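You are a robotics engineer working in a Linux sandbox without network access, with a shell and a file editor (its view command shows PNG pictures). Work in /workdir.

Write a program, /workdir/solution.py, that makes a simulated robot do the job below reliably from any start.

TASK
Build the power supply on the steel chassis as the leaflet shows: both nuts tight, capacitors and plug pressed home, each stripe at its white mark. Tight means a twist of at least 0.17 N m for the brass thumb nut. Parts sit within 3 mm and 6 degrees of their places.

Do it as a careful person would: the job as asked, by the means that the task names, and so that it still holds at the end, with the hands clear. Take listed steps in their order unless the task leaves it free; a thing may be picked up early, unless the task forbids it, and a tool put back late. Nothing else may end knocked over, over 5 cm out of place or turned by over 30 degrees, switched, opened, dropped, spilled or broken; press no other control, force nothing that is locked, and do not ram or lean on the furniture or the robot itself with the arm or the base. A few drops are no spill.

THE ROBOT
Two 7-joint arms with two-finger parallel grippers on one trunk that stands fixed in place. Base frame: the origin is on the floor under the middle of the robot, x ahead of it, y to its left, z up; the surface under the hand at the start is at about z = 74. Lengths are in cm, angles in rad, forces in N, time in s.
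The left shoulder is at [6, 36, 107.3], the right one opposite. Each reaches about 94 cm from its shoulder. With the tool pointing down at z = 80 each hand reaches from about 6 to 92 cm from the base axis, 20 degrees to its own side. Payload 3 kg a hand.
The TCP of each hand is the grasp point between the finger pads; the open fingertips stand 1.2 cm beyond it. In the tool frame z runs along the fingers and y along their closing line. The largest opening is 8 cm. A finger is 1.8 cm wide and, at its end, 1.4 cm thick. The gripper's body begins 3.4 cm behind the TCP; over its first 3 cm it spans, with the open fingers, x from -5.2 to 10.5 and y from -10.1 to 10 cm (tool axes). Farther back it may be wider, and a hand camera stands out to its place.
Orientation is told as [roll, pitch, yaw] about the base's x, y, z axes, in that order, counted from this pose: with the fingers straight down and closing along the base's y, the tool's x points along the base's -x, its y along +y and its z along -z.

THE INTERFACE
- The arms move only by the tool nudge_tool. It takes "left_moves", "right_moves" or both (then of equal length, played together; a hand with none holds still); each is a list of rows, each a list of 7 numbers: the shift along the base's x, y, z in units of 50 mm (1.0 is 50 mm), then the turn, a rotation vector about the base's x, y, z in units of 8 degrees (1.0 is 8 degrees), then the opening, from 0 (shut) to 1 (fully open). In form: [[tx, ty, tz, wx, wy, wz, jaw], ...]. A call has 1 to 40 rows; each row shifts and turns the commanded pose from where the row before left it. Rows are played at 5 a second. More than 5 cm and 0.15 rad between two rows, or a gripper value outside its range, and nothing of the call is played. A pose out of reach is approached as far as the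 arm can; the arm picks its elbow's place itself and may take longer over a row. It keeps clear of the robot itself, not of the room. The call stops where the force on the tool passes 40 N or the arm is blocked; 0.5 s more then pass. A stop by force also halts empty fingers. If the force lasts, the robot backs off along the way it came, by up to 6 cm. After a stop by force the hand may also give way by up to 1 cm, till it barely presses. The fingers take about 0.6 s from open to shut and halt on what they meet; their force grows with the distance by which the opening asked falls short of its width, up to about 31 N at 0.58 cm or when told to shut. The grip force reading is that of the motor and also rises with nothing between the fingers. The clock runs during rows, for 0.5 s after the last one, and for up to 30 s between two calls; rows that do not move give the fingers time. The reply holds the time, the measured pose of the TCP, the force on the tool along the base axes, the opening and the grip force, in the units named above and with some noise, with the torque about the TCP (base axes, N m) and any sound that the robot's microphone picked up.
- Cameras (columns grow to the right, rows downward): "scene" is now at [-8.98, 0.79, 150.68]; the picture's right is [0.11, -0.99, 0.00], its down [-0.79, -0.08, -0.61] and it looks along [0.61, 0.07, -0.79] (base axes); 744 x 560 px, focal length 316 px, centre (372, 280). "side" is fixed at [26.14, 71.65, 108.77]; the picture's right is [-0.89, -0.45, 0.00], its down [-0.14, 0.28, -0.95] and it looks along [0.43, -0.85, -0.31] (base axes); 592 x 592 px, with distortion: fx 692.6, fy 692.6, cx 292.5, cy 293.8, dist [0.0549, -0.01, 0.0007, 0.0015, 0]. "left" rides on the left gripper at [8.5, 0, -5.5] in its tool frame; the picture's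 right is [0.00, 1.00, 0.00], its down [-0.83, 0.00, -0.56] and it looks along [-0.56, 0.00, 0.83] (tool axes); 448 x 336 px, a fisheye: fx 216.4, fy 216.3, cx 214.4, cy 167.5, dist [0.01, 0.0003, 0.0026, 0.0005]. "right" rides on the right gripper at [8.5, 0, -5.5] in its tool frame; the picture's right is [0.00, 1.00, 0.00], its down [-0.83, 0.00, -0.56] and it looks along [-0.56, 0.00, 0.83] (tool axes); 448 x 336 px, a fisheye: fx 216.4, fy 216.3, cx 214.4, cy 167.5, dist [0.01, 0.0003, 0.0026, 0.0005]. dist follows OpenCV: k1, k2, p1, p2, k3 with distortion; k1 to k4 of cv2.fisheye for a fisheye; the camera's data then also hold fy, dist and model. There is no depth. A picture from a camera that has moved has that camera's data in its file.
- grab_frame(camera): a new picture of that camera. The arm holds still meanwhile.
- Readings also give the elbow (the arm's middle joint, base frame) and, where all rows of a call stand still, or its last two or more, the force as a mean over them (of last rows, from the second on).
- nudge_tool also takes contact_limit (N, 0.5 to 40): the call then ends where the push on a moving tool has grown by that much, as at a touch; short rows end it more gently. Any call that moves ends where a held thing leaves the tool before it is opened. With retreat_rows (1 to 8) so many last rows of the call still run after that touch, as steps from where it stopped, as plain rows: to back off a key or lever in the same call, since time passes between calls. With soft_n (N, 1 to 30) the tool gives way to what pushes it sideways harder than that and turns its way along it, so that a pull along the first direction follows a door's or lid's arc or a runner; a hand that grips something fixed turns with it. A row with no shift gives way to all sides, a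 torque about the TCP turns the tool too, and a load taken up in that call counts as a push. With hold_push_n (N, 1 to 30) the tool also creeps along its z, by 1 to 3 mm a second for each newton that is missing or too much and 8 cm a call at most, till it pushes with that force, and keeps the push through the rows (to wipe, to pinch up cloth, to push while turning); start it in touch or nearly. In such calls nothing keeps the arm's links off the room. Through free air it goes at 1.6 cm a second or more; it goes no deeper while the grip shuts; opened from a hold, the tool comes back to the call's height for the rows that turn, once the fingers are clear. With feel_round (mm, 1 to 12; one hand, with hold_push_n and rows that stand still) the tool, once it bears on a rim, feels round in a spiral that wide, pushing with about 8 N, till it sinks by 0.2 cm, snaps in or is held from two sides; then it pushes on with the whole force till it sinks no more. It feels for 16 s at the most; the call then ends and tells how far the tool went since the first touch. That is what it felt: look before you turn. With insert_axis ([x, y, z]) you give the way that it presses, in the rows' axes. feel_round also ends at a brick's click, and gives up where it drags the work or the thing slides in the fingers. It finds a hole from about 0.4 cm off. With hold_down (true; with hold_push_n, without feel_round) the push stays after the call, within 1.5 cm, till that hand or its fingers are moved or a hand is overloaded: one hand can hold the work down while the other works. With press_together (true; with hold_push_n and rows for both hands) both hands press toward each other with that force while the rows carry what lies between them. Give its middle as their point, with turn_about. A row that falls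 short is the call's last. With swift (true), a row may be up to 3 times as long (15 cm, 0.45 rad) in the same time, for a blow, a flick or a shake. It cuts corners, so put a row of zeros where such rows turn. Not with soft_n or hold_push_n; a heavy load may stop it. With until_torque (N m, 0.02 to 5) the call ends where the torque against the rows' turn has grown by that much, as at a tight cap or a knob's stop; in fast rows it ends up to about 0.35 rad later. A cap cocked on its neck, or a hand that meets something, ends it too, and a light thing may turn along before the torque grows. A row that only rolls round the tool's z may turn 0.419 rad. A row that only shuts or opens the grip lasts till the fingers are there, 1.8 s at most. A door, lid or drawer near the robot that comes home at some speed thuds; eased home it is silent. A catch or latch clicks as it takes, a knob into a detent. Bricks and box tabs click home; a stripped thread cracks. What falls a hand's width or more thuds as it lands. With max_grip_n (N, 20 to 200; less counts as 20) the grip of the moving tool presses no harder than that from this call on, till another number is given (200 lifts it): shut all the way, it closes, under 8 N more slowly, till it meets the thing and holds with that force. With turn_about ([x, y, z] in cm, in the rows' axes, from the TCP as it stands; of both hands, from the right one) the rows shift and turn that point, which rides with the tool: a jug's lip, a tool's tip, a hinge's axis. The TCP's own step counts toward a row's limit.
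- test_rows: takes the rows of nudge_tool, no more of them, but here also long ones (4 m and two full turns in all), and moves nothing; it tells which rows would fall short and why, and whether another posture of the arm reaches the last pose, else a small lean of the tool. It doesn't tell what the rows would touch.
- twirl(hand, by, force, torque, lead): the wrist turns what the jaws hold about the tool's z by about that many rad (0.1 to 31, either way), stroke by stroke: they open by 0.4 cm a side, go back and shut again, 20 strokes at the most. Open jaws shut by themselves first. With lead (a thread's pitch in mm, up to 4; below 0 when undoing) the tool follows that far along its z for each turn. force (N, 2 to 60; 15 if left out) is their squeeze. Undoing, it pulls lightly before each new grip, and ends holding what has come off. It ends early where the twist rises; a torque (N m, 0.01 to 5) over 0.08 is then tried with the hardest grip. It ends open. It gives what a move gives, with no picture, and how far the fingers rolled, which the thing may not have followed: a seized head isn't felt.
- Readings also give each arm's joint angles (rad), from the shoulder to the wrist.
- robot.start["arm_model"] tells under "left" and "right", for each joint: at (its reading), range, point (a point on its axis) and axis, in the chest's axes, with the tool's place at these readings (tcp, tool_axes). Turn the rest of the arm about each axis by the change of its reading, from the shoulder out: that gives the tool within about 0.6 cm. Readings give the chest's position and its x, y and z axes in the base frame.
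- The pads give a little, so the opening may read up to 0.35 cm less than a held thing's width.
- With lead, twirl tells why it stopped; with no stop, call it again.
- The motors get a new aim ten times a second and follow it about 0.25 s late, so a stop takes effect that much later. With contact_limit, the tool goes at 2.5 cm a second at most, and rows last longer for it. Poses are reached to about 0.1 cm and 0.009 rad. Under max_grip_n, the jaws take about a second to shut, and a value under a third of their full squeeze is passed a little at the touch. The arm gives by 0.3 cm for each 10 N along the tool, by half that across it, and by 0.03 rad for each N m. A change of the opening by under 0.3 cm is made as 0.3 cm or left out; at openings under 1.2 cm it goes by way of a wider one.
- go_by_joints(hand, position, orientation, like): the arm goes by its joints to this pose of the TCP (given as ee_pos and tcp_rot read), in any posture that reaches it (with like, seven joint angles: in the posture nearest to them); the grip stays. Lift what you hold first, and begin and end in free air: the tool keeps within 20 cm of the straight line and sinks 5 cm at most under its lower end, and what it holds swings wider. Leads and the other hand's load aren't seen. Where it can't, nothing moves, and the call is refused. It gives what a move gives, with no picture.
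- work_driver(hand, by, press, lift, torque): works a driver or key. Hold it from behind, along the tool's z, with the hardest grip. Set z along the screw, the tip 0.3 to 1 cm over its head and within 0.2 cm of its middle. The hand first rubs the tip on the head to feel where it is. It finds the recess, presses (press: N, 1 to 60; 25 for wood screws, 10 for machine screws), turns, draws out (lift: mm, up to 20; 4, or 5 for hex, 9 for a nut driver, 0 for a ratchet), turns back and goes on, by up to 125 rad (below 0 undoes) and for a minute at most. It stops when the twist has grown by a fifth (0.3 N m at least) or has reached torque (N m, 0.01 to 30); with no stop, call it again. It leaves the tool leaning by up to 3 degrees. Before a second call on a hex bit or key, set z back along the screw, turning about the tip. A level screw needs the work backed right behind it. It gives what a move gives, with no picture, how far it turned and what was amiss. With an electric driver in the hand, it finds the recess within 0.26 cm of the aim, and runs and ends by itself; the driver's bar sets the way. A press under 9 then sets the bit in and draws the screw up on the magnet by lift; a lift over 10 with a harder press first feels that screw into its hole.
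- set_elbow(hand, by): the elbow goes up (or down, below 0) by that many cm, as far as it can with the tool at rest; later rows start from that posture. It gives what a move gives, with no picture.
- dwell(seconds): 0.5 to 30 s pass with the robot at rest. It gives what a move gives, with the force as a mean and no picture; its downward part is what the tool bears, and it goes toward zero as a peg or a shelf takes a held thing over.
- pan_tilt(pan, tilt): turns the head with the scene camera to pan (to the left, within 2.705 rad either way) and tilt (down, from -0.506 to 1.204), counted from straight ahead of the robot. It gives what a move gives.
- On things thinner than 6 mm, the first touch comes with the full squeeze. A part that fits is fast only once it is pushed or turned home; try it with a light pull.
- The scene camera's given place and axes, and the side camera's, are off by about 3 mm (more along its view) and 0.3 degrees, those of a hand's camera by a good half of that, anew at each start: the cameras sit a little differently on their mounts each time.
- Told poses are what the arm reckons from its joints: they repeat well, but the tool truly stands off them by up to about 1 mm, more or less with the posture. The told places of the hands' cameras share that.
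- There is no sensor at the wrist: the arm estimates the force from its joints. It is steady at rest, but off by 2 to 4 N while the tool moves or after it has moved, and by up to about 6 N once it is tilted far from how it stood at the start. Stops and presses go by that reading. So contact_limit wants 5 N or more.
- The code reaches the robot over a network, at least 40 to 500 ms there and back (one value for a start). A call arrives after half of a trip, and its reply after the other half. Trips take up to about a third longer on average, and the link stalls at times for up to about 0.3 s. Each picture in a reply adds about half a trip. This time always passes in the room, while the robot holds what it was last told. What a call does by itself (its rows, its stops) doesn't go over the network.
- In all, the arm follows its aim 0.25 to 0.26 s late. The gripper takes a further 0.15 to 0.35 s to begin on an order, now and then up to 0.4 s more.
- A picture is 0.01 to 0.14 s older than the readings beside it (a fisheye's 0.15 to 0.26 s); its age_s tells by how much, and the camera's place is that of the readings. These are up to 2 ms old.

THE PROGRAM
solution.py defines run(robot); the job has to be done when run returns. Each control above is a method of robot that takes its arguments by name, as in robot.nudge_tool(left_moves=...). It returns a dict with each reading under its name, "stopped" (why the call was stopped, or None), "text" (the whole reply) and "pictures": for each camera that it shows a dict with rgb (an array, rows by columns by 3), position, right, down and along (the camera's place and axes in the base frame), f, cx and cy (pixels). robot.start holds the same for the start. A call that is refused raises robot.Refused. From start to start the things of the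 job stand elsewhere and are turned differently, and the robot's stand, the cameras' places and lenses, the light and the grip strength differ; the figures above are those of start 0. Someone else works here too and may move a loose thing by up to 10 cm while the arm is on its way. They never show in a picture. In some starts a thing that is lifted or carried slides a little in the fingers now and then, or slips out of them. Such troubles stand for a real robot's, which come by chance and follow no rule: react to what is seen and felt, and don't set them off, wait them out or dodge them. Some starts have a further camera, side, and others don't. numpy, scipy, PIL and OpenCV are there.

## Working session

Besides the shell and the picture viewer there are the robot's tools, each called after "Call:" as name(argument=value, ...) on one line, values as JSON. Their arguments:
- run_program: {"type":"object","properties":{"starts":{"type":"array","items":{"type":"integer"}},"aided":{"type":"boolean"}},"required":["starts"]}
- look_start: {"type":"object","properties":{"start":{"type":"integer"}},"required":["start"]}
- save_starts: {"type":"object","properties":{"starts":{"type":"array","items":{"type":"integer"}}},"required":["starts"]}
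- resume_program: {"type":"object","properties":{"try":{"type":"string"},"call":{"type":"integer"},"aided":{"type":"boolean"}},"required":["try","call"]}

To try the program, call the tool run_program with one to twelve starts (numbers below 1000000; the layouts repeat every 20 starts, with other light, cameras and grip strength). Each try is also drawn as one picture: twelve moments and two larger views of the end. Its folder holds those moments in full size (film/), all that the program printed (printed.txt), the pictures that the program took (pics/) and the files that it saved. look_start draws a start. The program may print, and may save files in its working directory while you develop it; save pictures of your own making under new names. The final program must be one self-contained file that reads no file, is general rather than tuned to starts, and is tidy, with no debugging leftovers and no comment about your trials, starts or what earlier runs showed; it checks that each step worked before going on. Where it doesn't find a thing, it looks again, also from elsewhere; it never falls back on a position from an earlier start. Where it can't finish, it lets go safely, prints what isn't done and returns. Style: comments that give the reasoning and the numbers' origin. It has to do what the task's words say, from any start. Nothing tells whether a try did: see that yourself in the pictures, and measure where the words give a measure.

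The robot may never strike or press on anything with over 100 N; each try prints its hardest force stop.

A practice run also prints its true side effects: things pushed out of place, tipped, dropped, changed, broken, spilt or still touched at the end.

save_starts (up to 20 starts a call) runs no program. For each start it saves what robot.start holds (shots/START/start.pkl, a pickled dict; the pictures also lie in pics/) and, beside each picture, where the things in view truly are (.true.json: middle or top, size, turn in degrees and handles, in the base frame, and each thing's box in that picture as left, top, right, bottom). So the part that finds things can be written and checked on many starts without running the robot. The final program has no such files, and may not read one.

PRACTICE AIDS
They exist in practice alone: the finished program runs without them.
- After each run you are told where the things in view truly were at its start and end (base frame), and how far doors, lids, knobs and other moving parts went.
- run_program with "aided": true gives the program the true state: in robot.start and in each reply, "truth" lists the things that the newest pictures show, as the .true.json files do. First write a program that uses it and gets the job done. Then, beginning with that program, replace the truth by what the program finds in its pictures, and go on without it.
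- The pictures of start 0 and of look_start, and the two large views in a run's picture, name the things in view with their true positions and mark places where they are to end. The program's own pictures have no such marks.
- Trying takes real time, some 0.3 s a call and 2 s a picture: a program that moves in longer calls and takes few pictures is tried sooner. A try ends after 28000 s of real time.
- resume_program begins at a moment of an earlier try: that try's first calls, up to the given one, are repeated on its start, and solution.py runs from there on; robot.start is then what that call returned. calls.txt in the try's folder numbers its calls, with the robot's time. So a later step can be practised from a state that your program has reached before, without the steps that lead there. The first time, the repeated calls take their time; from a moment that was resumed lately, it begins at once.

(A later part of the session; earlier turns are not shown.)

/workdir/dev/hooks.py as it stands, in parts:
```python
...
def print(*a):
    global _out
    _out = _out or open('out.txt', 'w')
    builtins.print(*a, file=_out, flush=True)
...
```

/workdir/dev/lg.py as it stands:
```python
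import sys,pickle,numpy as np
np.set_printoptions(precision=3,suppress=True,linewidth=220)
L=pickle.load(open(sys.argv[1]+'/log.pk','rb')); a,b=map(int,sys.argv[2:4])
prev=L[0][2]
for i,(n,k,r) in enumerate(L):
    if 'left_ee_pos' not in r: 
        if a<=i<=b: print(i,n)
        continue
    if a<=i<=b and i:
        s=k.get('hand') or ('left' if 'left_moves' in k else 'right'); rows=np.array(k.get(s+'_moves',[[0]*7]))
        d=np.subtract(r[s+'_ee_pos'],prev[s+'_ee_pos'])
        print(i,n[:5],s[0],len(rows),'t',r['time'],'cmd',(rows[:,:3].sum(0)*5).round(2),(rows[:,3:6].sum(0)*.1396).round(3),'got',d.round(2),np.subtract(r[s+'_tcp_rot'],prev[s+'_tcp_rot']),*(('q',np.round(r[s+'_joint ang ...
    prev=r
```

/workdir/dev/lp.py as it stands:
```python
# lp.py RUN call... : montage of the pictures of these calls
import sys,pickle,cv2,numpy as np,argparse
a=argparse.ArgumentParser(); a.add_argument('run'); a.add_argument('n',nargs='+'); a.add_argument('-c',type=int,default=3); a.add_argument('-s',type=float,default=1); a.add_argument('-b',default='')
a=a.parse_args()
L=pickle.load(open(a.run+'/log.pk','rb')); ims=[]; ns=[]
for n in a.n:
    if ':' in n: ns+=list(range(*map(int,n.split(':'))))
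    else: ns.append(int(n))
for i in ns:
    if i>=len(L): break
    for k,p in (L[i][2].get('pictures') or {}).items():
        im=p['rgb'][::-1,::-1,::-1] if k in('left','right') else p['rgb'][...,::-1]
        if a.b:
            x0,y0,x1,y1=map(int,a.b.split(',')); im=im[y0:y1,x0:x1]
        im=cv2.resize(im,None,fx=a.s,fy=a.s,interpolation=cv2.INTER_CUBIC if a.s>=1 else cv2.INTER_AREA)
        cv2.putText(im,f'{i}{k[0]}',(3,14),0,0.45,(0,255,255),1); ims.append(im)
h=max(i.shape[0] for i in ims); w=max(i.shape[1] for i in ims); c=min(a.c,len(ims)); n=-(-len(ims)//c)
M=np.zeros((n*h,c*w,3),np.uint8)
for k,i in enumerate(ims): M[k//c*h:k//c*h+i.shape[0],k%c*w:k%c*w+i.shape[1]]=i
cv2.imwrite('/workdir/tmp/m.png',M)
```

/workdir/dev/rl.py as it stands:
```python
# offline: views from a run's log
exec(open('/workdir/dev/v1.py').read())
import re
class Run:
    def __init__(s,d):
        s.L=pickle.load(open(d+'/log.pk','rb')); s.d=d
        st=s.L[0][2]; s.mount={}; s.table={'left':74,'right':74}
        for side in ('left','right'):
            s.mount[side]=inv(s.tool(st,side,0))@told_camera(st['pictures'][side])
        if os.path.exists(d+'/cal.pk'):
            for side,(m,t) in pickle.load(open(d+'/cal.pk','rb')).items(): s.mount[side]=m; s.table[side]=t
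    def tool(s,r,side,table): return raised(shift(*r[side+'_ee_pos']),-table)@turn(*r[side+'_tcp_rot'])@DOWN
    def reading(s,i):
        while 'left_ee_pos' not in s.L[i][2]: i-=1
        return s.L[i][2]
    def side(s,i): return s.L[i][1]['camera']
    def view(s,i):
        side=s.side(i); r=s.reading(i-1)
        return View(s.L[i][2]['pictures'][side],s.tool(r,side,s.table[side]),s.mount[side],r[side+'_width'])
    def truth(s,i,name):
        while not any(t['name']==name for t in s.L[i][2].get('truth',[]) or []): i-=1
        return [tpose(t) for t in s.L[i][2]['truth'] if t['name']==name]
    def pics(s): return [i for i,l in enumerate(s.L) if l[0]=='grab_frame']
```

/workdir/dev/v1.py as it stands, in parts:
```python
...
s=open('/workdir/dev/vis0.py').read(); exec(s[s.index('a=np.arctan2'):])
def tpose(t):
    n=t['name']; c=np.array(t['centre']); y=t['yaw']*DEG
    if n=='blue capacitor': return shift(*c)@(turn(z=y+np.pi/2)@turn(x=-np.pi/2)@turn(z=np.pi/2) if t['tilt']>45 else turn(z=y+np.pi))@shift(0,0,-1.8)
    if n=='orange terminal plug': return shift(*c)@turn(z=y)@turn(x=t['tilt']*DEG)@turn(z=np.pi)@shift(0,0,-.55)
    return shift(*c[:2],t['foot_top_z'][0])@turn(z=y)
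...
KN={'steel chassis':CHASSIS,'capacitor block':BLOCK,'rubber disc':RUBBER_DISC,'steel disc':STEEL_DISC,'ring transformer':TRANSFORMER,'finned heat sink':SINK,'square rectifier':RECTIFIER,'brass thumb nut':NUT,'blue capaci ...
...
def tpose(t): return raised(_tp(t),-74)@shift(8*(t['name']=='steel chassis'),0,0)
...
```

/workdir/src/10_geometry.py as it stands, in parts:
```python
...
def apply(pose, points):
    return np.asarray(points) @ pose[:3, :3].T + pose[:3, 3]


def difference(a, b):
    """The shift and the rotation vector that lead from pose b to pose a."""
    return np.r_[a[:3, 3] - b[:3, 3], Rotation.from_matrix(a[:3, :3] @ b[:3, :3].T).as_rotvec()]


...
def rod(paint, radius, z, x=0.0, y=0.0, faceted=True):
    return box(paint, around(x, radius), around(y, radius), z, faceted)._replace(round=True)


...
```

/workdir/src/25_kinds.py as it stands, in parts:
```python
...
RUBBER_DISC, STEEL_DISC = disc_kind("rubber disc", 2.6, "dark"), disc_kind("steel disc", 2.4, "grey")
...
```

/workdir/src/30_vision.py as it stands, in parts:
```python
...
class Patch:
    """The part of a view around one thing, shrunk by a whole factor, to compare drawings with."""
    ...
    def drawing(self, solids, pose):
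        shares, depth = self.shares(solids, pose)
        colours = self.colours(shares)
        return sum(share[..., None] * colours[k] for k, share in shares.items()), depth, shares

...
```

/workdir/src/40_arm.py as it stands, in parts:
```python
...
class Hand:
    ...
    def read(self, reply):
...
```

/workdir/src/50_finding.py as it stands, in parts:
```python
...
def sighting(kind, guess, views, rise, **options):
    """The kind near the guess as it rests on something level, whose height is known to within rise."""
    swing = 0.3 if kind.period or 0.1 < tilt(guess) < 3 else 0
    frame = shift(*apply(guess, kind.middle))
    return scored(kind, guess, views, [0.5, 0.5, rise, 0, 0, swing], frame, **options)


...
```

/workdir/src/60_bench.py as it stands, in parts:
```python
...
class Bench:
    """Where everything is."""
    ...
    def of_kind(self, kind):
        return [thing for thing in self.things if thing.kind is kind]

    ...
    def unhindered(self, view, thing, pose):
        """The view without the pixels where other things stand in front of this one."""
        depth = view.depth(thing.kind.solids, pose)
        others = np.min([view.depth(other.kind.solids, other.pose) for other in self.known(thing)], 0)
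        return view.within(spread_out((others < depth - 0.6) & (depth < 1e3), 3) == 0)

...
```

Call:
run_program(starts=[21,22,28], aided=true)

```text
start 21: the program ran to its end; ended at 713 s after 353 calls; force stops 0; side effects: none; picture: runs/013_start21/film.png
truly, at the start (base frame, cm): steel chassis middle [58.7, -3.3, 77.1], turned -99.0 degrees; rubber disc middle [50.2, 21.0, 76.3], turned 81.0 degrees; rubber disc middle [57.1, 19.9, 76.3], turned 81.0 degrees; steel disc middle [64.0, 18.8, 76.3], turned 81.0 degrees; ring transformer middle [41.2, 16.3, 75.5], turned -178.0 degrees; finned heat sink middle [41.5, -8.8, 75.0], turned -37.0 degrees; square rectifier middle [43.2, -16.4, 74.9], turned -65.0 degrees; brass thumb nut middle [38.6, -21.3, 75.2], turned 95.0 degrees; brass thumb nut middle [40.1, -27.8, 75.2], turned -154.0 degrees; blue capacitor middle [53.3, -34.2, 75.5], turned -135.0 degrees; blue capacitor middle [60.0, -24.2, 77.2], turned 86.0 degrees; orange terminal plug middle [47.7, -25.2, 74.7], turned 173.0 degrees; peg board middle [57.1, 19.9, 75.3], turned -99.0 degrees; capacitor block middle [60.0, -24.2, 74.7], turned -94.0 degrees; leaflet middle [80.9, 0.0, 87.3], turned -93.0 degrees; blue banana plug middle [60.7, -45.6, 74.6], turned 90.0 degrees
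truly, at the end (base frame, cm): steel chassis middle [58.7, -3.3, 77.1], turned -99.0 degrees; rubber disc middle [59.9, 4.0, 79.0], turned 72.0 degrees; rubber disc middle [59.9, 4.0, 75.7], turned 56.0 degrees; steel disc middle [59.8, 4.0, 79.3], turned 57.0 degrees; ring transformer middle [59.8, 4.0, 77.4], turned -172.0 degrees; finned heat sink middle [41.5, -8.8, 75.0], turned -37.0 degrees; square rectifier middle [43.2, -16.4, 74.9], turned -65.0 degrees; brass thumb nut middle [38.6, -21.3, 75.2], turned 95.0 degrees; brass thumb nut middle [40.1, -27.8, 75.2], turned -154.0 degrees; blue capacitor middle [53.3, -34.2, 75.5], turned -135.0 degrees; blue capacitor middle [60.0, -24.2, 77.2], turned 86.0 degrees; orange terminal plug middle [47.7, -25.2, 74.7], turned 173.0 degrees; brown mailer right back ear middle [62.0, 46.4, 74.1], turned to 0.0 degrees (shut 90.0, open 0.0); brown mailer right inner wall middle [52.6, 37.1, 74.1], turned to 0.0 degrees (shut 90.0, open 0.0); brown mailer right lid wing middle [71.5, 47.1, 74.1], turned to 0.0 degrees (shut 90.0, open 0.0); brown mailer right wall top middle [52.6, 41.0, 74.1], turned to 0.0 degrees (shut 90.0, open 0.0)
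truly, parts that move: brown mailer front wall turns from 90 (shut) to 0 (open) degrees: -0 at the start, -0 to -0 on the way, -0 at the end; brown mailer left front ear turns from 90 (shut) to 0 (open) degrees: -0 at the start, -0 to -0 on the way, -0 at the end; brown mailer right front ear turns from 90 (shut) to 0 (open) degrees: -0 at the start, -0 to -0 on the way, -0 at the end; brown mailer right inner wall turns from 90 (shut) to 0 (open) degrees: 0 at the start, 0 to 0 on the way, 0 at the end; brown mailer right wall top turns from 90 (shut) to 0 (open) degrees: 0 at the start, 0 to 0 on the way, 0 at the end; brown mailer right outer wall turns from 90 (shut) to 0 (open) degrees: -0 at the start, -0 to -0 on the way, -0 at the end; brown mailer right back ear turns from 90 (shut) to 0 (open) degrees: 0 at the start, 0 to 0 on the way, 0 at the end; brown mailer right lid wing turns from 90 (shut) to 0 (open) degrees: 0 at the start, 0 to 0 on the way, 0 at the end

start 22: the program ran to its end; ended at 769 s after 373 calls; force stops 0; side effects: none; picture: runs/013_start22/film.png
truly, at the start (base frame, cm): steel chassis middle [52.3, 5.0, 77.1], turned -90.0 degrees; rubber disc middle [41.3, 30.8, 76.3], turned 74.0 degrees; rubber disc middle [48.0, 28.9, 76.3], turned 74.0 degrees; steel disc middle [54.7, 27.0, 76.3], turned 74.0 degrees; ring transformer middle [37.7, 12.0, 75.5], turned 76.0 degrees; finned heat sink middle [41.8, -22.8, 75.0], turned 13.0 degrees; square rectifier middle [41.4, -2.8, 74.9], turned -133.0 degrees; brass thumb nut middle [40.4, -13.3, 75.2], turned -164.0 degrees; brass thumb nut middle [30.5, -15.8, 75.2], turned 19.0 degrees; blue capacitor middle [62.0, -22.3, 75.5], turned -30.0 degrees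; blue capacitor middle [52.1, -24.7, 75.5], turned 123.0 degrees; orange terminal plug middle [39.6, -8.4, 74.7], turned -179.0 degrees; peg board middle [48.0, 28.9, 75.3], turned -106.0 degrees; capacitor block middle [54.3, -15.5, 74.7], turned -90.0 degrees; leaflet middle [76.0, 6.0, 87.3], turned -92.0 degrees; blue banana plug middle [55.7, -35.6, 74.6], turned 90.0 degrees
truly, at the end (base frame, cm): steel chassis middle [52.3, 5.2, 77.1], turned -90.0 degrees; rubber disc middle [52.4, 10.5, 79.3], turned 54.0 degrees; rubber disc middle [52.3, 12.5, 75.7], turned 60.0 degrees; steel disc middle [54.7, 27.0, 76.3], turned 74.0 degrees; ring transformer middle [52.3, 12.5, 77.4], turned 104.0 degrees; finned heat sink middle [41.8, -22.8, 75.0], turned 13.0 degrees; square rectifier middle [41.4, -2.8, 74.9], turned -133.0 degrees; brass thumb nut middle [40.4, -13.3, 75.2], turned -164.0 degrees; brass thumb nut middle [30.5, -15.8, 75.2], turned 19.0 degrees; blue capacitor middle [62.0, -22.3, 75.5], turned -30.0 degrees; blue capacitor middle [52.1, -24.7, 75.5], turned 123.0 degrees; orange terminal plug middle [39.6, -8.4, 74.7], turned -179.0 degrees; peg board middle [48.0, 28.9, 75.3], turned -106.0 degrees; brown mailer right inner wall middle [47.5, 47.1, 74.1], turned to 0.0 degrees (shut 90.0, open 0.0); brown mailer right lid wing middle [66.5, 57.1, 74.1], turned to 0.0 degrees (shut 90.0, open 0.0); brown mailer right back ear middle [56.9, 56.4, 74.1], turned to 0.0 degrees (shut 90.0, open 0.0)
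truly, parts that move: brown mailer right front ear turns from 90 (shut) to 0 (open) degrees: -0 at the start, -0 to -0 on the way, -0 at the end; brown mailer front wall turns from 90 (shut) to 0 (open) degrees: -0 at the start, -0 to -0 on the way, -0 at the end; brown mailer right outer wall turns from 90 (shut) to 0 (open) degrees: -0 at the start, -0 to -0 on the way, -0 at the end; brown mailer right inner wall turns from 90 (shut) to 0 (open) degrees: 0 at the start, 0 to 0 on the way, 0 at the end; brown mailer right wall top turns from 90 (shut) to 0 (open) degrees: 0 at the start, 0 to 0 on the way, 0 at the end; brown mailer right lid wing turns from 90 (shut) to 0 (open) degrees: 0 at the start, 0 to 0 on the way, 0 at the end; brown mailer right back ear turns from 90 (shut) to 0 (open) degrees: 0 at the start, 0 to 0 on the way, 0 at the end

start 28: the program ran to its end; ended at 643 s after 326 calls; force stops 0; side effects: none; picture: runs/013_start28/film.png
truly, at the start (base frame, cm): steel chassis middle [45.0, 8.6, 77.1], turned 86.0 degrees; rubber disc middle [40.1, 26.3, 76.3], turned 103.0 degrees; rubber disc middle [46.9, 27.9, 76.3], turned 103.0 degrees; steel disc middle [53.7, 29.5, 76.3], turned 103.0 degrees; ring transformer middle [31.0, 1.5, 75.5], turned -177.0 degrees; finned heat sink middle [31.3, 17.3, 75.0], turned 80.0 degrees; square rectifier middle [55.9, 1.4, 74.9], turned -177.0 degrees; brass thumb nut middle [31.7, -10.6, 75.2], turned 126.0 degrees; brass thumb nut middle [39.7, -8.7, 75.2], turned -153.0 degrees; blue capacitor middle [51.5, -18.5, 77.2], turned 99.0 degrees; blue capacitor middle [45.5, -19.5, 77.2], turned 99.0 degrees; orange terminal plug middle [51.5, -6.5, 74.7], turned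 91.0 degrees; peg board middle [46.9, 27.9, 75.3], turned -77.0 degrees; capacitor block middle [45.5, -19.5, 74.7], turned -81.0 degrees; blue banana plug middle [50.7, -35.6, 74.6], turned 90.0 degrees; leaflet middle [73.3, 5.6, 87.3], turned -89.0 degrees
truly, at the end (base frame, cm): steel chassis middle [45.0, 8.6, 77.1], turned 86.0 degrees; rubber disc middle [44.5, 1.3, 79.0], turned 71.0 degrees; rubber disc middle [44.5, 1.2, 75.7], turned 39.0 degrees; steel disc middle [53.7, 29.5, 76.3], turned 103.0 degrees; ring transformer middle [44.5, 1.2, 77.4], turned -169.0 degrees; finned heat sink middle [31.3, 17.3, 75.0], turned 80.0 degrees; square rectifier middle [55.9, 1.4, 74.9], turned -177.0 degrees; brass thumb nut middle [31.7, -10.6, 75.2], turned 126.0 degrees; brass thumb nut middle [39.7, -8.7, 75.2], turned -153.0 degrees; blue capacitor middle [51.5, -18.5, 77.2], turned 99.0 degrees; blue capacitor middle [45.5, -19.5, 77.2], turned 99.0 degrees; orange terminal plug middle [51.5, -6.5, 74.7], turned 91.0 degrees; peg board middle [46.9, 27.9, 75.3], turned -77.0 degrees; red banana lead middle [38.5, -50.2, 74.3]; brown mailer right lid wing middle [61.5, 57.1, 74.1], turned to 0.0 degrees (shut 90.0, open 0.0); brown mailer right back ear middle [51.9, 56.4, 74.1], turned to 0.0 degrees (shut 90.0, open 0.0)
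truly, parts that move: brown mailer right front ear turns from 90 (shut) to 0 (open) degrees: -0 at the start, -0 to -0 on the way, -0 at the end; brown mailer front wall turns from 90 (shut) to 0 (open) degrees: -0 at the start, -0 to -0 on the way, -0 at the end; brown mailer right outer wall turns from 90 (shut) to 0 (open) degrees: -0 at the start, -0 to -0 on the way, -0 at the end; brown mailer right inner wall turns from 90 (shut) to 0 (open) degrees: 0 at the start, 0 to 0 on the way, 0 at the end; brown mailer right wall top turns from 90 (shut) to 0 (open) degrees: 0 at the start, 0 to 0 on the way, 0 at the end; brown mailer right lid wing turns from 90 (shut) to 0 (open) degrees: 0 at the start, 0 to 0 on the way, 0 at the end; brown mailer right back ear turns from 90 (shut) to 0 (open) degrees: 0 at the start, 0 to 0 on the way, 0 at the end
```

```bash
cd /workdir; cat > dev/o.sh <<'EOF'
#!/bin/bash
# o.sh RUN_startK from to : trace lines of calls from..to
awk -v a=${2:-0} -v b=${3:-99999} '{ if (match($0,/^#[0-9]+/)) n=substr($0,2,RLENGTH-1)+0; else if (match($0,/^   \[[0-9]+/)) n=substr($0,5,RLENGTH-4)+0; if (n>=a && n<=b) print }' /workdir/runs/$1/out.txt | sed 's/-\.00/0/g; s/\([[ ]\)\.00/\10/g; s/nudge_tool //; s/ | $//; s/tool went since the first touch/went/' | cut -c1-${W:-170}
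EOF
chmod +x dev/o.sh; dev/o.sh 013_start21 | grep -v search | head -75
```

```text
#34 base chassi [58.45 -3.35 3.13] err[-.25 -.05 .03] y-99 t0 0.88 [-.17 .07 .09 -.01 0 -.01]
#36 base chassi [58.58 -3.16 3.13] err[-.12 .14 .03] y-99 t0 0.83 [.15 .18 .09 -.01 0 0]
#38 base chassi [58.56 -3.14 3.02] err[-.14 .16 -.08] y-99 t0 0.83 [-.06 .05 -.07 0 .01 0]
#42 base chassi [58.71 -3.07 3.19] err[.01 .23 .09] y-99 t0 0.86 [.21 .07 .08 0 0 0]
#46 base chassi [58.94 -3.34 3.05] err[.24 -.04 -.05] y-99 t0 0.86 [.16 -.31 .06 -.01 .01 -.01]
#46 base chassi [58.94 -3.34 3.05] err[.24 -.04 -.05] y-99 t0 0.86 [0 0 .06 -.01 .01 0]
#46 cal left [-.21 -.03 .10 0 0 0] -0.03 6.56 5
#46 move ===== rubber disc left thread grip 0 gap 0.80 bite 0.69 cost 2.81 [56.93 19.94 3.02 -1.05 0 0] [59.87 4.00 2.40 -1.47 0 0]
#48 part rubber [57.15 19.88 2.36] err[.05 -.02 .06] y81 t0 0.96 1.15 [.22 -.06 0 0 0 0]
#52 part rubber [57.14 19.90 2.32] err[.04 0 .02] y81 t0 0.96 1.15 [-.01 .01 -.04 0 0 0]
#56 shut l p[57.11 19.91 2.95] F[ 1.1  0.  -1.4] w5.03 [-.03 .01 -.02 0 0 0]
#57 hold rubber [57.12 19.89 2.32] err[.02 -.01 -.08] y81 t0 5.03 1.18 0.93 [.26 .01 -.08 0 -.03 0]
#60 hold rubber [57.88 -16.43 8.91] err[-.02 -.03 .01] y56 t1 5.03 0.80 0.81 [.06 .01 .07 0 -.06 0]
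#60 base chassi [58.72 -3.35 3.16] err[.02 -.05 .06] y-99 t0 0.89 [.01 -.04 .06 0 0 0]
#64 hold rubber [59.93 3.93 7.07] err[.03 -.07 -.03] y57 t0 5.03 0.86 0.83 [-.03 -.01 -.01 .01 -.01 0]
   [69 t=138.2] touch
   [70 t=139.4] touch
#70 down l p[59.96 3.91 2.90] F[ 0.   0.9 -2.1] w5.03 [-.09 .06 -.52]
#77 base chassi [58.71 -3.39 3.11] err[.01 -.09 .01] y-99 t0 0.89 [-.02 -.04 .01 0 0 0]
#77 part rubber [59.96 3.91 1.71] err[.06 .01 .01] y55 t0 0.97 1.44 [0 .03 -.03 0 0 0]
#77 seated? [0 .07 -.03] 0.00 0.00
#77 move ===== transformer left thread grip 0 gap 0.80 bite 0.90 cost 2.29 [40.99 16.36 1.60 -1.57 0 0] [59.89 3.92 3.50 -1.47 0 0]
#79 part transf [41.24 16.36 1.50] err[.04 .06 0] y-178 t0 0.80 1.27 [.25 .01 0 0 0 0]
#83 part transf [41.22 16.39 1.50] err[.02 .09 0] y-178 t0 0.80 1.28 [-.02 .03 0 0 0 0]
#86 shut l p[41.22 16.35 1.56] F[ 0.4 -1.4 -1.3] w5.8 [0 -.04 -.04 .01 0 0]
#87 hold transf [41.22 16.39 1.50] err[.02 -.01 0] y-178 t0 5.80 0.98 1.03 [.03 .01 -.01 0 0 0]
#90 hold transf [57.99 -16.25 9.42] err[-.01 .05 .02] y-172 t1 5.80 0.90 0.94 [-.02 -.01 .01 .01 -.01 0]
#90 base chassi [58.69 -3.27 3.09] err[-.01 .03 -.01] y-99 t0 0.89 [-.01 .11 -.01 0 0 0]
#94 hold transf [59.83 4.05 8.38] err[.03 .05 -.02] y-172 t0 5.80 0.77 0.84 [0 0 0 0 -.01 0]
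#102 down l p[59.83 4.04 3.48] F[-1.   0.  -5.2] w5.8 [.05 -.03 -.02]
#110 base chassi [58.67 -3.28 3.07] err[-.03 .02 -.03] y-99 t0 0.89 [-.01 -.01 -.03 0 0 0]
#110 part transf [59.83 4.03 3.39] err[.03 .03 -.01] y-172 t0 0.79 1.35 [.01 -.05 -.02 0 0 0]
#110 seated? [0 0 -.02] 0.00 0.00
#110 move ===== rubber disc left thread grip 0 gap 0.80 bite 0.74 cost 2.59 [49.99 21.02 2.96 -1.31 0 0] [59.83 4.03 5.65 -1.47 0 0]
#112 part rubber [50.20 20.99 2.36] err[0 -.01 .06] y81 t0 0.95 1.15 [.20 -.02 0 0 0 0]
#116 part rubber [50.21 21.01 2.32] err[.01 .01 .02] y81 t0 0.96 1.15 [.02 .02 -.04 0 0 0]
#119 shut l p[50.22 21.00 2.94] F[ 0.1  0.  -1.5] w5.05 [.01 -.01 .02 0 0 -.01]
#120 hold rubber [50.22 21.01 2.32] err[.02 .01 -.08] y81 t0 5.05 0.99 0.92 [.37 .02 -.18 0 -.02 0]
#123 hold rubber [57.84 -16.27 8.92] err[.04 .03 -.08] y72 t0 5.05 0.60 0.80 [.06 .02 .02 0 -.05 0]
#123 base chassi [58.70 -3.31 3.10] err[0 -.01 0] y-99 t0 0.89 [.03 -.03 0 0 0 0]
#127 hold rubber [59.85 3.86 7.05] err[.05 -.04 -.05] y72 t0 5.05 0.47 0.49 [-.17 -.02 .11 .01 -.13 0]
   [131 t=243.2] touch
   [132 t=244.6] touch
#132 down l p[59.91 3.95 6.17] F[ 1.7 -0.6 -1.9] w5.05 [-.04 .03 -.50]
#140 base chassi [58.62 -3.30 2.90] err[-.08 0 -.20] y-99 t0 0.88 [-.08 .01 -.20 0 0 0]
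#140 part rubber [59.92 4.14 5.18] err[.02 .14 .18] y72 t0 0.91 0.66 [.01 .18 .13 0 0 0]
#140 seated? [-.15 .13 .13] 0.00 0.00
#140 move ===== steel disc left thread grip 0 gap 0.80 bite 0.73 cost 2.73 [63.86 18.83 2.86 -1.05 0 0] [59.77 4.01 5.96 -1.47 0 0]
#142 part steel  [64.08 18.80 2.25] err[.08 0 -.05] y81 t0 0.94 1.29 [.22 -.03 0 0 0 0]
#146 part steel  [64.06 18.79 2.31] err[.06 -.01 .01] y81 t0 0.95 1.21 [-.03 -.01 .06 0 0 0]
#149 shut l p[64.03 18.79 2.89] F[-0.6  0.9 -2. ] w4.6 [-.03 0 -.04 0 -.01 0]
#150 hold steel  [64.04 18.78 2.31] err[.04 -.02 -.09] y81 t0 4.60 1.07 1.25 [.08 0 -.11 0 0 0]
#153 hold steel  [57.87 -16.34 8.93] err[-.03 -.04 -.07] y57 t1 4.60 0.61 0.72 [-.04 0 -.07 .01 -.03 0]
#153 base chassi [58.67 -3.32 3.08] err[-.03 -.02 -.02] y-99 t0 0.89 [.05 -.03 -.02 0 0 0]
#157 hold steel  [59.87 4.02 7.04] err[.07 .02 -.06] y57 t0 4.60 0.84 1.09 [.06 0 -.10 0 0 0]
   [161 t=290.5] touch
#161 down l p[59.81 3.99 6.49] F[ 1.   0.9 -1.4] w4.6 [-.01 -.02 -.56]
#169 base chassi [58.68 -3.30 3.07] err[-.02 0 -.03] y-99 t0 0.89 [.01 .02 -.03 0 0 0]
#169 part steel  [59.85 4.11 5.41] err[.05 .11 .11] y57 t0 0.60 0.37 [.04 .14 .07 0 0 0]
Trying again: the steel disc is not where it was.
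Trying again: the steel disc was not found.
Trying again: the steel disc was not found.
Trying again: the steel disc was not found.
Not done: steel disc
END 353 101 713.2 186.503321885
```

```bash
cd /workdir && python3 dev/lg.py runs/013_start21 133 141 | cut -c1-200; dev/o.sh 013_start22 100 200 | cut -c1-140; dev/o.sh 013_start28 100 200 | cut -c1-140; python3 dev/lp.py runs/013_start21 135:140 164:169 -c 4 -s 1.3 -b 100,30,350,280
```

```text
133 nudge l 3 t 246.4 cmd [0. 0. 0.] [0. 0. 0.] got [0. 0. 0.] [-0.002  0.     0.001] p [59.91, 3.95, 80.14] F [1.5, -0.4, -2.3] w 5.95  
134 nudge l 7 t 248.4 cmd [0. 0. 3.] [0. 0. 0.] got [-0.01  0.    2.96] [ 0.     0.    -0.001] p [59.9, 3.95, 83.1] F [1.0, 0.2, -2.1] w 5.95  
135 grab_frame
136 nudge l 6 t 250.4 cmd [ 0.51 -5.07  3.52] [ 0.007 -0.001  0.005] got [ 0.45 -5.06  3.5 ] [0.002 0.01  0.01 ] p [60.35, -1.11, 86.6] F [0.6, 0.4, -2.1] w 5.95  
137 grab_frame
138 nudge l 8 t 253.0 cmd [ -2.41 -15.18   0.  ] [-0.003 -0.    -0.005] got [ -2.43 -15.19  -0.01] [ 0.     0.001 -0.001] p [57.92, -16.3, 86.59] F [1.0, 1.6, -2.2] w 5.95  
139 nudge l 2 t 254.0 cmd [ 0.    0.   -3.12] [0. 0. 0.] got [ 0.04  0.   -3.14] [ 0.    -0.001  0.001] p [57.96, -16.3, 83.45] F [0.1, 0.7, -1.4] w 5.95  
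140 grab_frame
141 nudge l 13 t 260.1 cmd [ 8.45 30.71  0.  ] [-0.003 -0.001  0.421] got [ 8.46 30.74  0.05] [ 0.002 -0.007  0.412] p [66.42, 14.44, 83.5] F [0.1, -0.7, -2.6] w 6.45  
#100 shut l p[36.20 21.72 1.65] F[ 1.3 -0.3  1.9] w5.8 [-.04 -.03 .05 0 0 0]
#101 hold transf [36.20 21.73 1.51] err[0 .03 .01] y103 t0 5.80 1.11 1.15 [.05 .02 -.03 0 -.01 0]
#104 hold transf [53.56 -7.93 9.35] err[.06 .07 .05] y103 t0 5.80 1.07 1.15 [.01 0 -.02 0 -.01 0]
#104 base chassi [52.31 5.03 3.08] err[.01 .03 -.02] y-90 t0 0.86 [.01 -.01 -.02 0 0 0]
#107 hold transf [52.33 12.44 8.37] err[.03 .04 -.03] y103 t0 5.80 0.96 1.08 [.02 .01 -.02 0 -.01 0]
#110 down l p[52.28 12.46 3.58] F[ 0.2 -1.2 -2. ] w5.8 [.04 0 -.03]
#118 base chassi [52.30 5.04 3.11] err[0 .04 .01] y-90 t0 0.86 [0 .01 .01 0 0 0]
#118 part transf [52.28 12.44 3.40] err[-.02 .04 0] y104 t0 0.82 1.39 [.01 -.04 0 0 0 0]
#118 seated? [0 .01 0] 0.00 0.33
#118 move ===== rubber disc left thread grip 0 gap 0.80 bite 0.74 cost 2.58 [41.53 30.64 2.54 -1.05 0 0] [52.27 12.44 5.65 -1.31 0 0]
#120 part rubber [41.39 30.80 1.94] err[.09 0 -.36] y74 t0 0.93 0.68 [-.14 .16 0 0 0 0]
#124 part rubber [41.29 30.85 2.07] err[-.01 .05 -.23] y74 t0 0.91 0.65 [-.10 .04 .13 0 0 0]
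#128 shut l p[41.29 30.87 2.69] F[ 1.2 -0.3  0.1] w4.93 [0 .02 .02 0 0 0]
#129 SLID rubber [41.38 30.72 2.24] err[.08 -.08 -.16] y74 t0 4.93 0.21 1.10 [-.16 .01 -.17 0 -.02 0]
#132 hold rubber [53.73 -8.10 8.98] err[.03 -.10 -.12] y60 t0 4.93 0.85 0.91 [.06 0 -.07 0 .01 0]
#132 base chassi [52.31 5.01 3.10] err[.01 .01 0] y-90 t0 0.87 [0 -.03 0 0 0 0]
#136 hold rubber [52.30 12.38 7.10] err[.10 -.12 -.10] y59 t1 4.93 0.41 0.36 [.05 -.03 -.04 .02 -.10 0]
   [144 t=317.9] touch
   [145 t=319.3] touch
#145 down l p[52.31 12.58 6.07] F[0.5 1.  1.9] w4.93 [0 .07 -.57]
#153 base chassi [52.32 5.05 3.09] err[.02 .05 -.01] y-90 t0 0.87 [.01 .04 -.01 0 0 0]
#153 part rubber [52.27 12.73 5.20] err[-.03 .23 .20] y59 t0 0.88 0.63 [-.09 .31 .16 0 0 0]
#153 seated? [-.28 -.03 .16] 0.00 0.00
#153 move ===== rubber disc left thread grip 0 gap 0.80 bite 0.15 cost 4.46 [52.27 12.73 6.24 -1.31 0 0] [52.30 12.45 6.24 -1.31 0 0]
#155 part rubber [52.34 12.59 5.05] err[.04 .09 .05] y59 t0 0.96 0.59 [.07 -.14 0 0 0 0]
#159 part rubber [52.30 12.60 5.10] err[0 .10 .10] y59 t0 0.92 0.73 [-.03 .01 .05 0 0 0]
#164 shut l p[52.36 12.53 6.05] F[ 0.9 -1.3  4.5] w4.94 [.06 -.07 -.24 0 0 0]
#165 hold rubber [52.34 12.61 5.10] err[.04 .11 .10] y59 t0 4.94 0.76 0.88 [-.10 .01 .10 0 0 0]
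#168 SLID rubber [53.65 -7.94 8.39] err[.05 -.04 -.01] y59 t0 4.94 0.73 0.84 [-.11 .02 .12 0 -.01 0]
#168 base chassi [52.32 5.13 3.09] err[.02 .03 -.01] y-90 t0 0.86 [-.01 .08 -.01 0 0 0]
#172 hold rubber [52.35 12.59 7.06] err[.05 -.01 -.04] y60 t0 4.94 0.69 0.63 [.04 -.01 .08 .01 -.06 0]
   [176 t=374.4] touch
#177 down l p[52.27 12.60 6.33] F[-1.5  0.9  3.8] w4.94 [.06 .01 -.21]
#185 base chassi [52.32 5.14 3.10] err[.02 .04 0] y-90 t0 0.86 [.02 .01 0 0 0 0]
#185 part rubber [52.23 12.87 5.26] err[-.07 .27 .26] y59 t0 0.87 0.64 [-.06 .29 .21 0 0 0]
#185 seated? [-.33 -.07 .21] 0.00 0.00
#185 move ===== rubber disc left thread grip 0 gap 0.80 bite 0.15 cost 4.46 [52.23 12.87 6.24 -1.31 0 0] [52.30 12.54 6.24 -1.31 0 0]
#187 part rubber [52.28 12.62 5.05] err[-.02 .02 .05] y59 t0 0.96 0.65 [.05 -.25 0 0 0 0]
#191 part rubber [52.28 12.63 5.07] err[-.02 .03 .07] y59 t0 0.94 0.78 [0 .01 .02 0 0 0]
#195 shut l p[52.29 12.57 6.11] F[-1.8 -1.1  4.9] w4.93 [.01 -.06 -.15 0 0 -.01]
#196 hold rubber [52.28 12.63 5.07] err[-.02 .03 .07] y59 t0 4.93 0.84 0.87 [-.06 0 .06 0 0 0]
#199 hold rubber [53.63 -7.77 8.46] err[.03 .03 .06] y60 t0 4.93 0.85 0.90 [-.05 .01 .05 0 0 0]
#199 base chassi [52.35 5.14 3.09] err[.05 -.06 -.01] y-90 t0 0.87 [.03 0 -.01 0 0 0]
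   [200 t=415.1] the held thing left the tool
Trying again: the rubber disc slipped out.
#103 base chassi [45.04 8.59 3.08] err[.04 -.01 -.02] y86 t0 0.81 [0 -.02 -.02 0 0 0]
#103 part transf [44.51 1.23 3.41] err[.01 .03 .01] y-169 t0 0.84 1.33 [-.01 -.02 .01 0 0 0]
#103 seated? [.02 -.01 .01] 0.00 0.11
#103 move ===== rubber disc left thread grip 0 gap 0.80 bite 0.74 cost 2.67 [39.81 26.39 2.81 -1.05 0 0] [44.50 1.21 5.65 -1.64 0 0]
#106 part rubber [40.10 26.24 2.20] err[0 -.06 -.10] y103 t0 0.95 0.90 [.29 -.15 0 0 0 0]
#110 part rubber [40.10 26.25 2.27] err[0 -.05 -.03] y103 t0 0.93 0.83 [0 .01 .06 0 0 0]
#113 shut l p[40.10 26.29 2.85] F[0.8 1.7 2.5] w4.93 [0 .04 -.02 0 0 0]
#114 hold rubber [40.12 26.26 2.27] err[.02 -.04 -.13] y104 t0 4.93 0.30 0.46 [-.09 -.02 -.03 .01 -.04 0]
#117 hold rubber [45.24 11.40 8.94] err[-.06 -.10 -.16] y71 t0 4.93 0.11 0.81 [-.03 .02 -.08 0 0 0]
#117 base chassi [45.04 8.58 3.06] err[.04 -.02 -.04] y86 t0 0.79 [-.01 -.01 -.04 0 0 0]
#121 hold rubber [44.46 1.19 7.02] err[-.04 -.01 -.18] y71 t0 4.93 0.20 0.52 [-.09 .02 -.04 0 0 0]
   [129 t=254.3] touch
   [130 t=255.6] touch
#130 down l p[44.51 1.26 6.12] F[-1.1  0.8 -0.9] w4.93 [.03 .01 -.49]
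#138 base chassi [45.04 8.59 3.07] err[.04 -.01 -.03] y86 t0 0.81 [.02 .01 -.03 0 0 0]
#138 part rubber [44.51 1.53 5.25] err[.01 .23 .25] y71 t0 0.87 0.55 [0 .30 .21 0 0 0]
Trying again: the rubber disc is not where it was.
#158 search rubber disc
#168 search rubber disc [23.04 -24.83 1.64] err[-21.46 -26.03 -.06] y39 t0 tilt 0 [.09 .09 .07 .03]
#176 search rubber disc [24.58 -23.91 2.25] err[-19.92 -25.11 .55] y39 t0 tilt 0 [.04 .04 .04 .03]
#184 search rubber disc [24.58 -23.91 2.25] err[-19.92 -25.11 .55] y39 t0 tilt 0 [.04 .04 .04 .03]
#192 search rubber disc [24.58 -23.91 2.25] err[-19.92 -25.11 .55] y39 t0 tilt 0 [.04 .04 .04 .03]
#200 search rubber disc [22.90 26.04 .24] err[-21.60 24.84 -1.46] y39 t0 tilt 0 [.06 .06 .04 .04]
Trying again: the rubber disc was not found.
```

View /workdir/tmp/m.png

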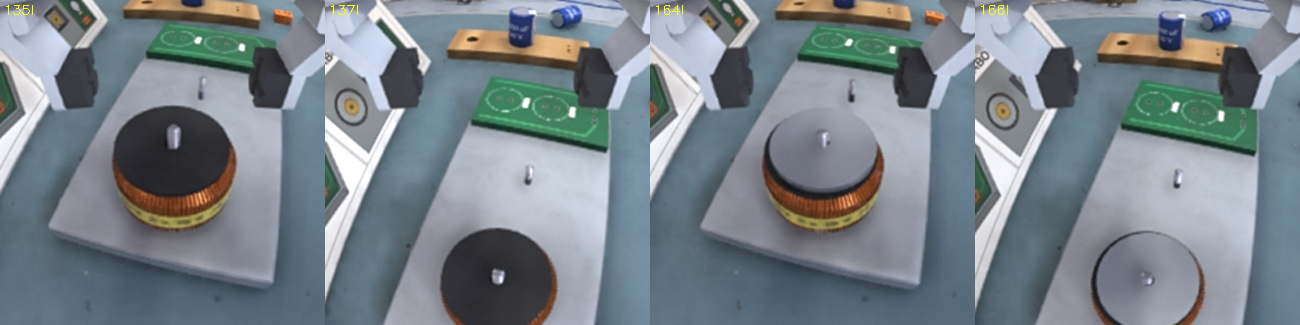

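```bash
cd /workdir && cat >> dev/rl.py <<'EOF'
    def bench(s,i):
        b=Bench(); T=[]
        for l in s.L[:i+1]:
            new=l[2].get('truth') or []
            for name in {t['name'] for t in new}:
                n=[t for t in new if t['name']==name]; old=[t for t in T if t['name']==name]; cnt=2 if name in('rubber disc','brass thumb nut','blue capacitor') else 1
                old=sorted(old,key=lambda o:-min(norm(np.subtract(o['centre'],t['centre'])) for t in n))[:cnt-len(n)]
                T=[t for t in T if t['name']!=name]+n+old
        for name,K in KN.items():
            for th,t in zip(b.of_kind(K),[t for t in T if t['name']==name]): th.pose=tpose(t)
        return b
EOF
cat > tmp/b3.py <<'EOF'
exec(open('/workdir/dev/rl.py').read())
cases=[(21,(135,137),RUBBER_DISC),(21,(164,166),STEEL_DISC),(22,(148,150),RUBBER_DISC),(28,(133,135),RUBBER_DISC),(21,(112,116),RUBBER_DISC),(21,(142,146),STEEL_DISC),(28,(106,110),RUBBER_DISC),(22,(120,124),RUBBER_DISC)]
Rs={st:Run(f'runs/013_start{st}') for st in (21,22,28)}
for fac,dr,h in ((True,0,.29),(False,0,.29),(False,0,.3),(False,.02,.29),(False,-.02,.29)):
    print(fac,dr,h)
    for st,ids,K in cases:
        R=Rs[st]; b=R.bench(ids[1]); v=[R.view(i) for i in ids]
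        th=min(b.of_kind(K),key=lambda t:norm(t.pose[:3,3]-apply(v[1].tool,[2,0,3])))
        K.solids[0]=rod('disc',(2.6 if K is RUBBER_DISC else 2.4)+dr,(0,h),faceted=fac)
        v=[b.unhindered(x,th,th.pose) for x in v]
        f=sighting(K,th.pose,v,.1); g=sighting(K,th.pose,v,0)
        print('  ',st,ids,K.name[:3],th.pose[2,3].round(2),np.array([f.score,f.overlap,f.share]),difference(f.pose,th.pose)[:3],round(g.score,2),difference(g.pose,th.pose)[:2])
EOF
python3 tmp/b3.py
```

```text
True 0 0.29
   21 (135, 137) rub 4.9 [0.622 0.89  0.419] [0.009 0.187 0.168] 0.82 [0.051 0.003]
   21 (164, 166) ste 5.2 [0.356 0.588 0.363] [0.051 0.12  0.073] 0.39 [0.047 0.082]
   22 (148, 150) rub 4.9 [0.634 0.885 0.43 ] [-0.055  0.267  0.189] 0.8 [0.023 0.034]
   28 (133, 135) rub 4.9 [0.549 0.868 0.38 ] [0.007 0.227 0.203] 0.56 [ 0.015 -0.021]
   21 (112, 116) rub 2.2 [1.168 0.955 0.734] [ 0.015  0.    -0.043] 1.1 [0.01  0.027]
   21 (142, 146) ste 2.2 [1.23  0.964 0.766] [0.033 0.025 0.035] 1.23 [0.044 0.007]
   28 (106, 110) rub 2.2 [0.817 0.927 0.529] [-0.016 -0.03  -0.036] 0.79 [-0.027 -0.014]
   22 (120, 124) rub 2.2 [1.157 0.947 0.733] [-0.023  0.065  0.001] 1.16 [-0.023  0.065]
False 0 0.29
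   21 (135, 137) rub 4.9 [0.958 0.936 0.614] [0.047 0.003 0.014] 0.97 [ 0.051 -0.007]
   21 (164, 166) ste 5.2 [0.565 0.612 0.554] [ 0.059 -0.036  0.029] 0.56 [ 0.06  -0.047]
   22 (148, 150) rub 4.9 [0.871 0.939 0.557] [0.018 0.044 0.022] 0.88 [0.021 0.029]
   28 (133, 135) rub 4.9 [0.551 0.872 0.379] [-0.002  0.211  0.207] 0.65 [ 0.011 -0.028]
   21 (112, 116) rub 2.2 [1.223 0.956 0.767] [ 0.014 -0.002 -0.05 ] 1.12 [0.011 0.032]
   21 (142, 146) ste 2.2 [1.217 0.954 0.765] [0.049 0.014 0.025] 1.22 [0.053 0.003]
   28 (106, 110) rub 2.2 [0.843 0.928 0.545] [-0.015 -0.031 -0.045] 0.8 [-0.028 -0.012]
   22 (120, 124) rub 2.2 [1.192 0.946 0.756] [-0.024  0.064 -0.002] 1.19 [-0.025  0.065]
False 0 0.3
   21 (135, 137) rub 4.9 [0.937 0.936 0.601] [0.048 0.001 0.005] 0.94 [ 0.051 -0.002]
   21 (164, 166) ste 5.2 [0.565 0.614 0.553] [ 0.06  -0.036  0.027] 0.56 [ 0.062 -0.046]
   22 (148, 150) rub 4.9 [0.855 0.939 0.546] [0.019 0.043 0.012] 0.86 [0.02  0.034]
   28 (133, 135) rub 4.9 [0.546 0.882 0.371] [-0.001  0.212  0.196] 0.63 [ 0.012 -0.022]
   21 (112, 116) rub 2.2 [1.23  0.966 0.764] [ 0.014 -0.005 -0.062] 1.11 [0.009 0.034]
   21 (142, 146) ste 2.2 [1.118 0.951 0.705] [0.052 0.011 0.014] 1.12 [0.054 0.006]
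   28 (106, 110) rub 2.2 [0.845 0.931 0.545] [-0.014 -0.033 -0.054] 0.79 [-0.03 -0.01]
   22 (120, 124) rub 2.2 [1.202 0.954 0.756] [-0.023  0.063 -0.012] 1.19 [-0.025  0.068]
False 0.02 0.29
   21 (135, 137) rub 4.9 [0.746 0.913 0.49 ] [0.012 0.064 0.068] 0.84 [0.036 0.013]
   21 (164, 166) ste 5.2 [0.551 0.612 0.541] [ 0.077 -0.066  0.018] 0.55 [ 0.079 -0.073]
   22 (148, 150) rub 4.9 [0.821 0.912 0.54 ] [-0.005  0.053  0.032] 0.86 [0.007 0.03 ]
   28 (133, 135) rub 4.9 [0.575 0.88  0.392] [-0.001  0.189  0.169] 0.64 [ 0.007 -0.015]
   21 (112, 116) rub 2.2 [1.185 0.949 0.749] [ 0.025 -0.027 -0.092] 0.99 [0.019 0.031]
   21 (142, 146) ste 2.2 [1.178 0.962 0.735] [ 0.062 -0.009 -0.015] 1.17 [ 0.06  -0.004]
   28 (106, 110) rub 2.2 [0.817 0.927 0.529] [ 0.002 -0.057 -0.093] 0.69 [-0.027 -0.014]
   22 (120, 124) rub 2.2 [1.129 0.944 0.718] [-0.012  0.04  -0.046] 1.06 [-0.021  0.06 ]
False -0.02 0.29
   21 (135, 137) rub 4.9 [0.991 0.943 0.631] [0.054 0.014 0.041] 1.02 [ 0.057 -0.013]
   21 (164, 166) ste 5.2 [0.581 0.612 0.57 ] [ 0.044 -0.002  0.049] 0.58 [ 0.045 -0.021]
   22 (148, 150) rub 4.9 [0.793 0.93  0.512] [0.014 0.101 0.083] 0.87 [0.031 0.032]
   28 (133, 135) rub 4.9 [0.545 0.87  0.376] [-0.003  0.234  0.247] 0.62 [ 0.014 -0.03 ]
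   21 (112, 116) rub 2.2 [1.199 0.96  0.749] [ 0.007  0.027 -0.006] 1.19 [0.006 0.029]
   21 (142, 146) ste 2.2 [1.208 0.943 0.769] [0.036 0.03  0.063] 1.19 [0.046 0.   ]
   28 (106, 110) rub 2.2 [0.844 0.931 0.544] [-0.031 -0.004  0.007] 0.85 [-0.029 -0.007]
   22 (120, 124) rub 2.2 [1.194 0.945 0.758] [-0.038  0.09   0.041] 1.2 [-0.029  0.073]
```

```bash
cd /workdir && grep -n "def overlay" -A12 dev/vis0.py; cat > tmp/b4.py <<'EOF'
exec(open('/workdir/dev/rl.py').read())
R=Run('runs/013_start28'); K=RUBBER_DISC; K.solids[0]=rod('disc',2.6,(0,.29),faceted=False)
ims=[]
for i in (133,135,117,114):
    b=R.bench(i); v=R.view(i); th=min(b.of_kind(K),key=lambda t:norm(t.pose[:3,3]-apply(v.tool,[1,0,2])))
    f=sighting(K,th.pose,[v],0); p=Patch(v,K.solids,f.pose,1); d=p.drawing(K.solids,f.pose)[0]
    print(i,f.share,f.overlap)
    for im in (p.rgb,d*(.5+.5*p.clear[...,None])):
        im=(np.clip(im/255,0,1)**.6*255).astype(np.uint8)[::-1,::-1,::-1]; c=np.zeros((330,330,3),np.uint8); im=cv2.resize(im,None,fx=2,fy=2)[:330,:330]; c[:im.shape[0],:im.shape[1]]=im; ims.append(c)
cv2.imwrite('tmp/m.png',np.vstack([np.hstack(ims[::2]),np.hstack(ims[1::2])]))
EOF
python3 tmp/b4.py
```

```text
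11:def overlay(v,solids,pose,s=3,crop=True,size=None):
12-    u,w=np.meshgrid((np.arange(448*s)+.5)/s-.5,(np.arange(336*s)+.5)/s-.5)
13-    im=cv2.resize(v.rgb[...,::-1],None,fx=s,fy=s,interpolation=cv2.INTER_CUBIC)
14-    m=cv2.resize(v.clear.astype(np.uint8),None,fx=s,fy=s,interpolation=cv2.INTER_NEAREST)
15-    if crop:
16-        px=v.pixels(apply(pose,list(product(*np.linspace(*bounds(solids),3).T))))
17-        lo,hi=px.min(0)-12,px.max(0)+12
18-        if size: c=(lo+hi)/2; lo,hi=c-size/2,c+size/2
19-        x0,y0=np.clip(lo*s,0,[446*s,334*s]).astype(int); x1,y1=np.maximum((hi*s).astype(int),[x0+4,y0+4]); c=np.s_[y0:y1,x0:x1]; u,w,im,m=u[c],w[c],im[c],m[c]
20-    f=cast(solids,pose,v.camera,v.lens.rays(u,w))[0].reshape(u.shape)
21-    e=(f!=np.roll(f,1,0))|(f!=np.roll(f,1,1)); im=np.clip(im,0,255).copy()
22-    im[e]=im[e]*.4+np.array([0,255,255])*.6
23-    im[(m!=np.roll(m,1,0))|(m!=np.roll(m,1,1))]=(0,0,255)
133 0.5006314108987915 0.933852140077821
135 0.2903133055513628 0.9455535390199638
117 0.4994293967188938 0.9615384615384616
114 0.35955838765560694 0.8668032786885246
```

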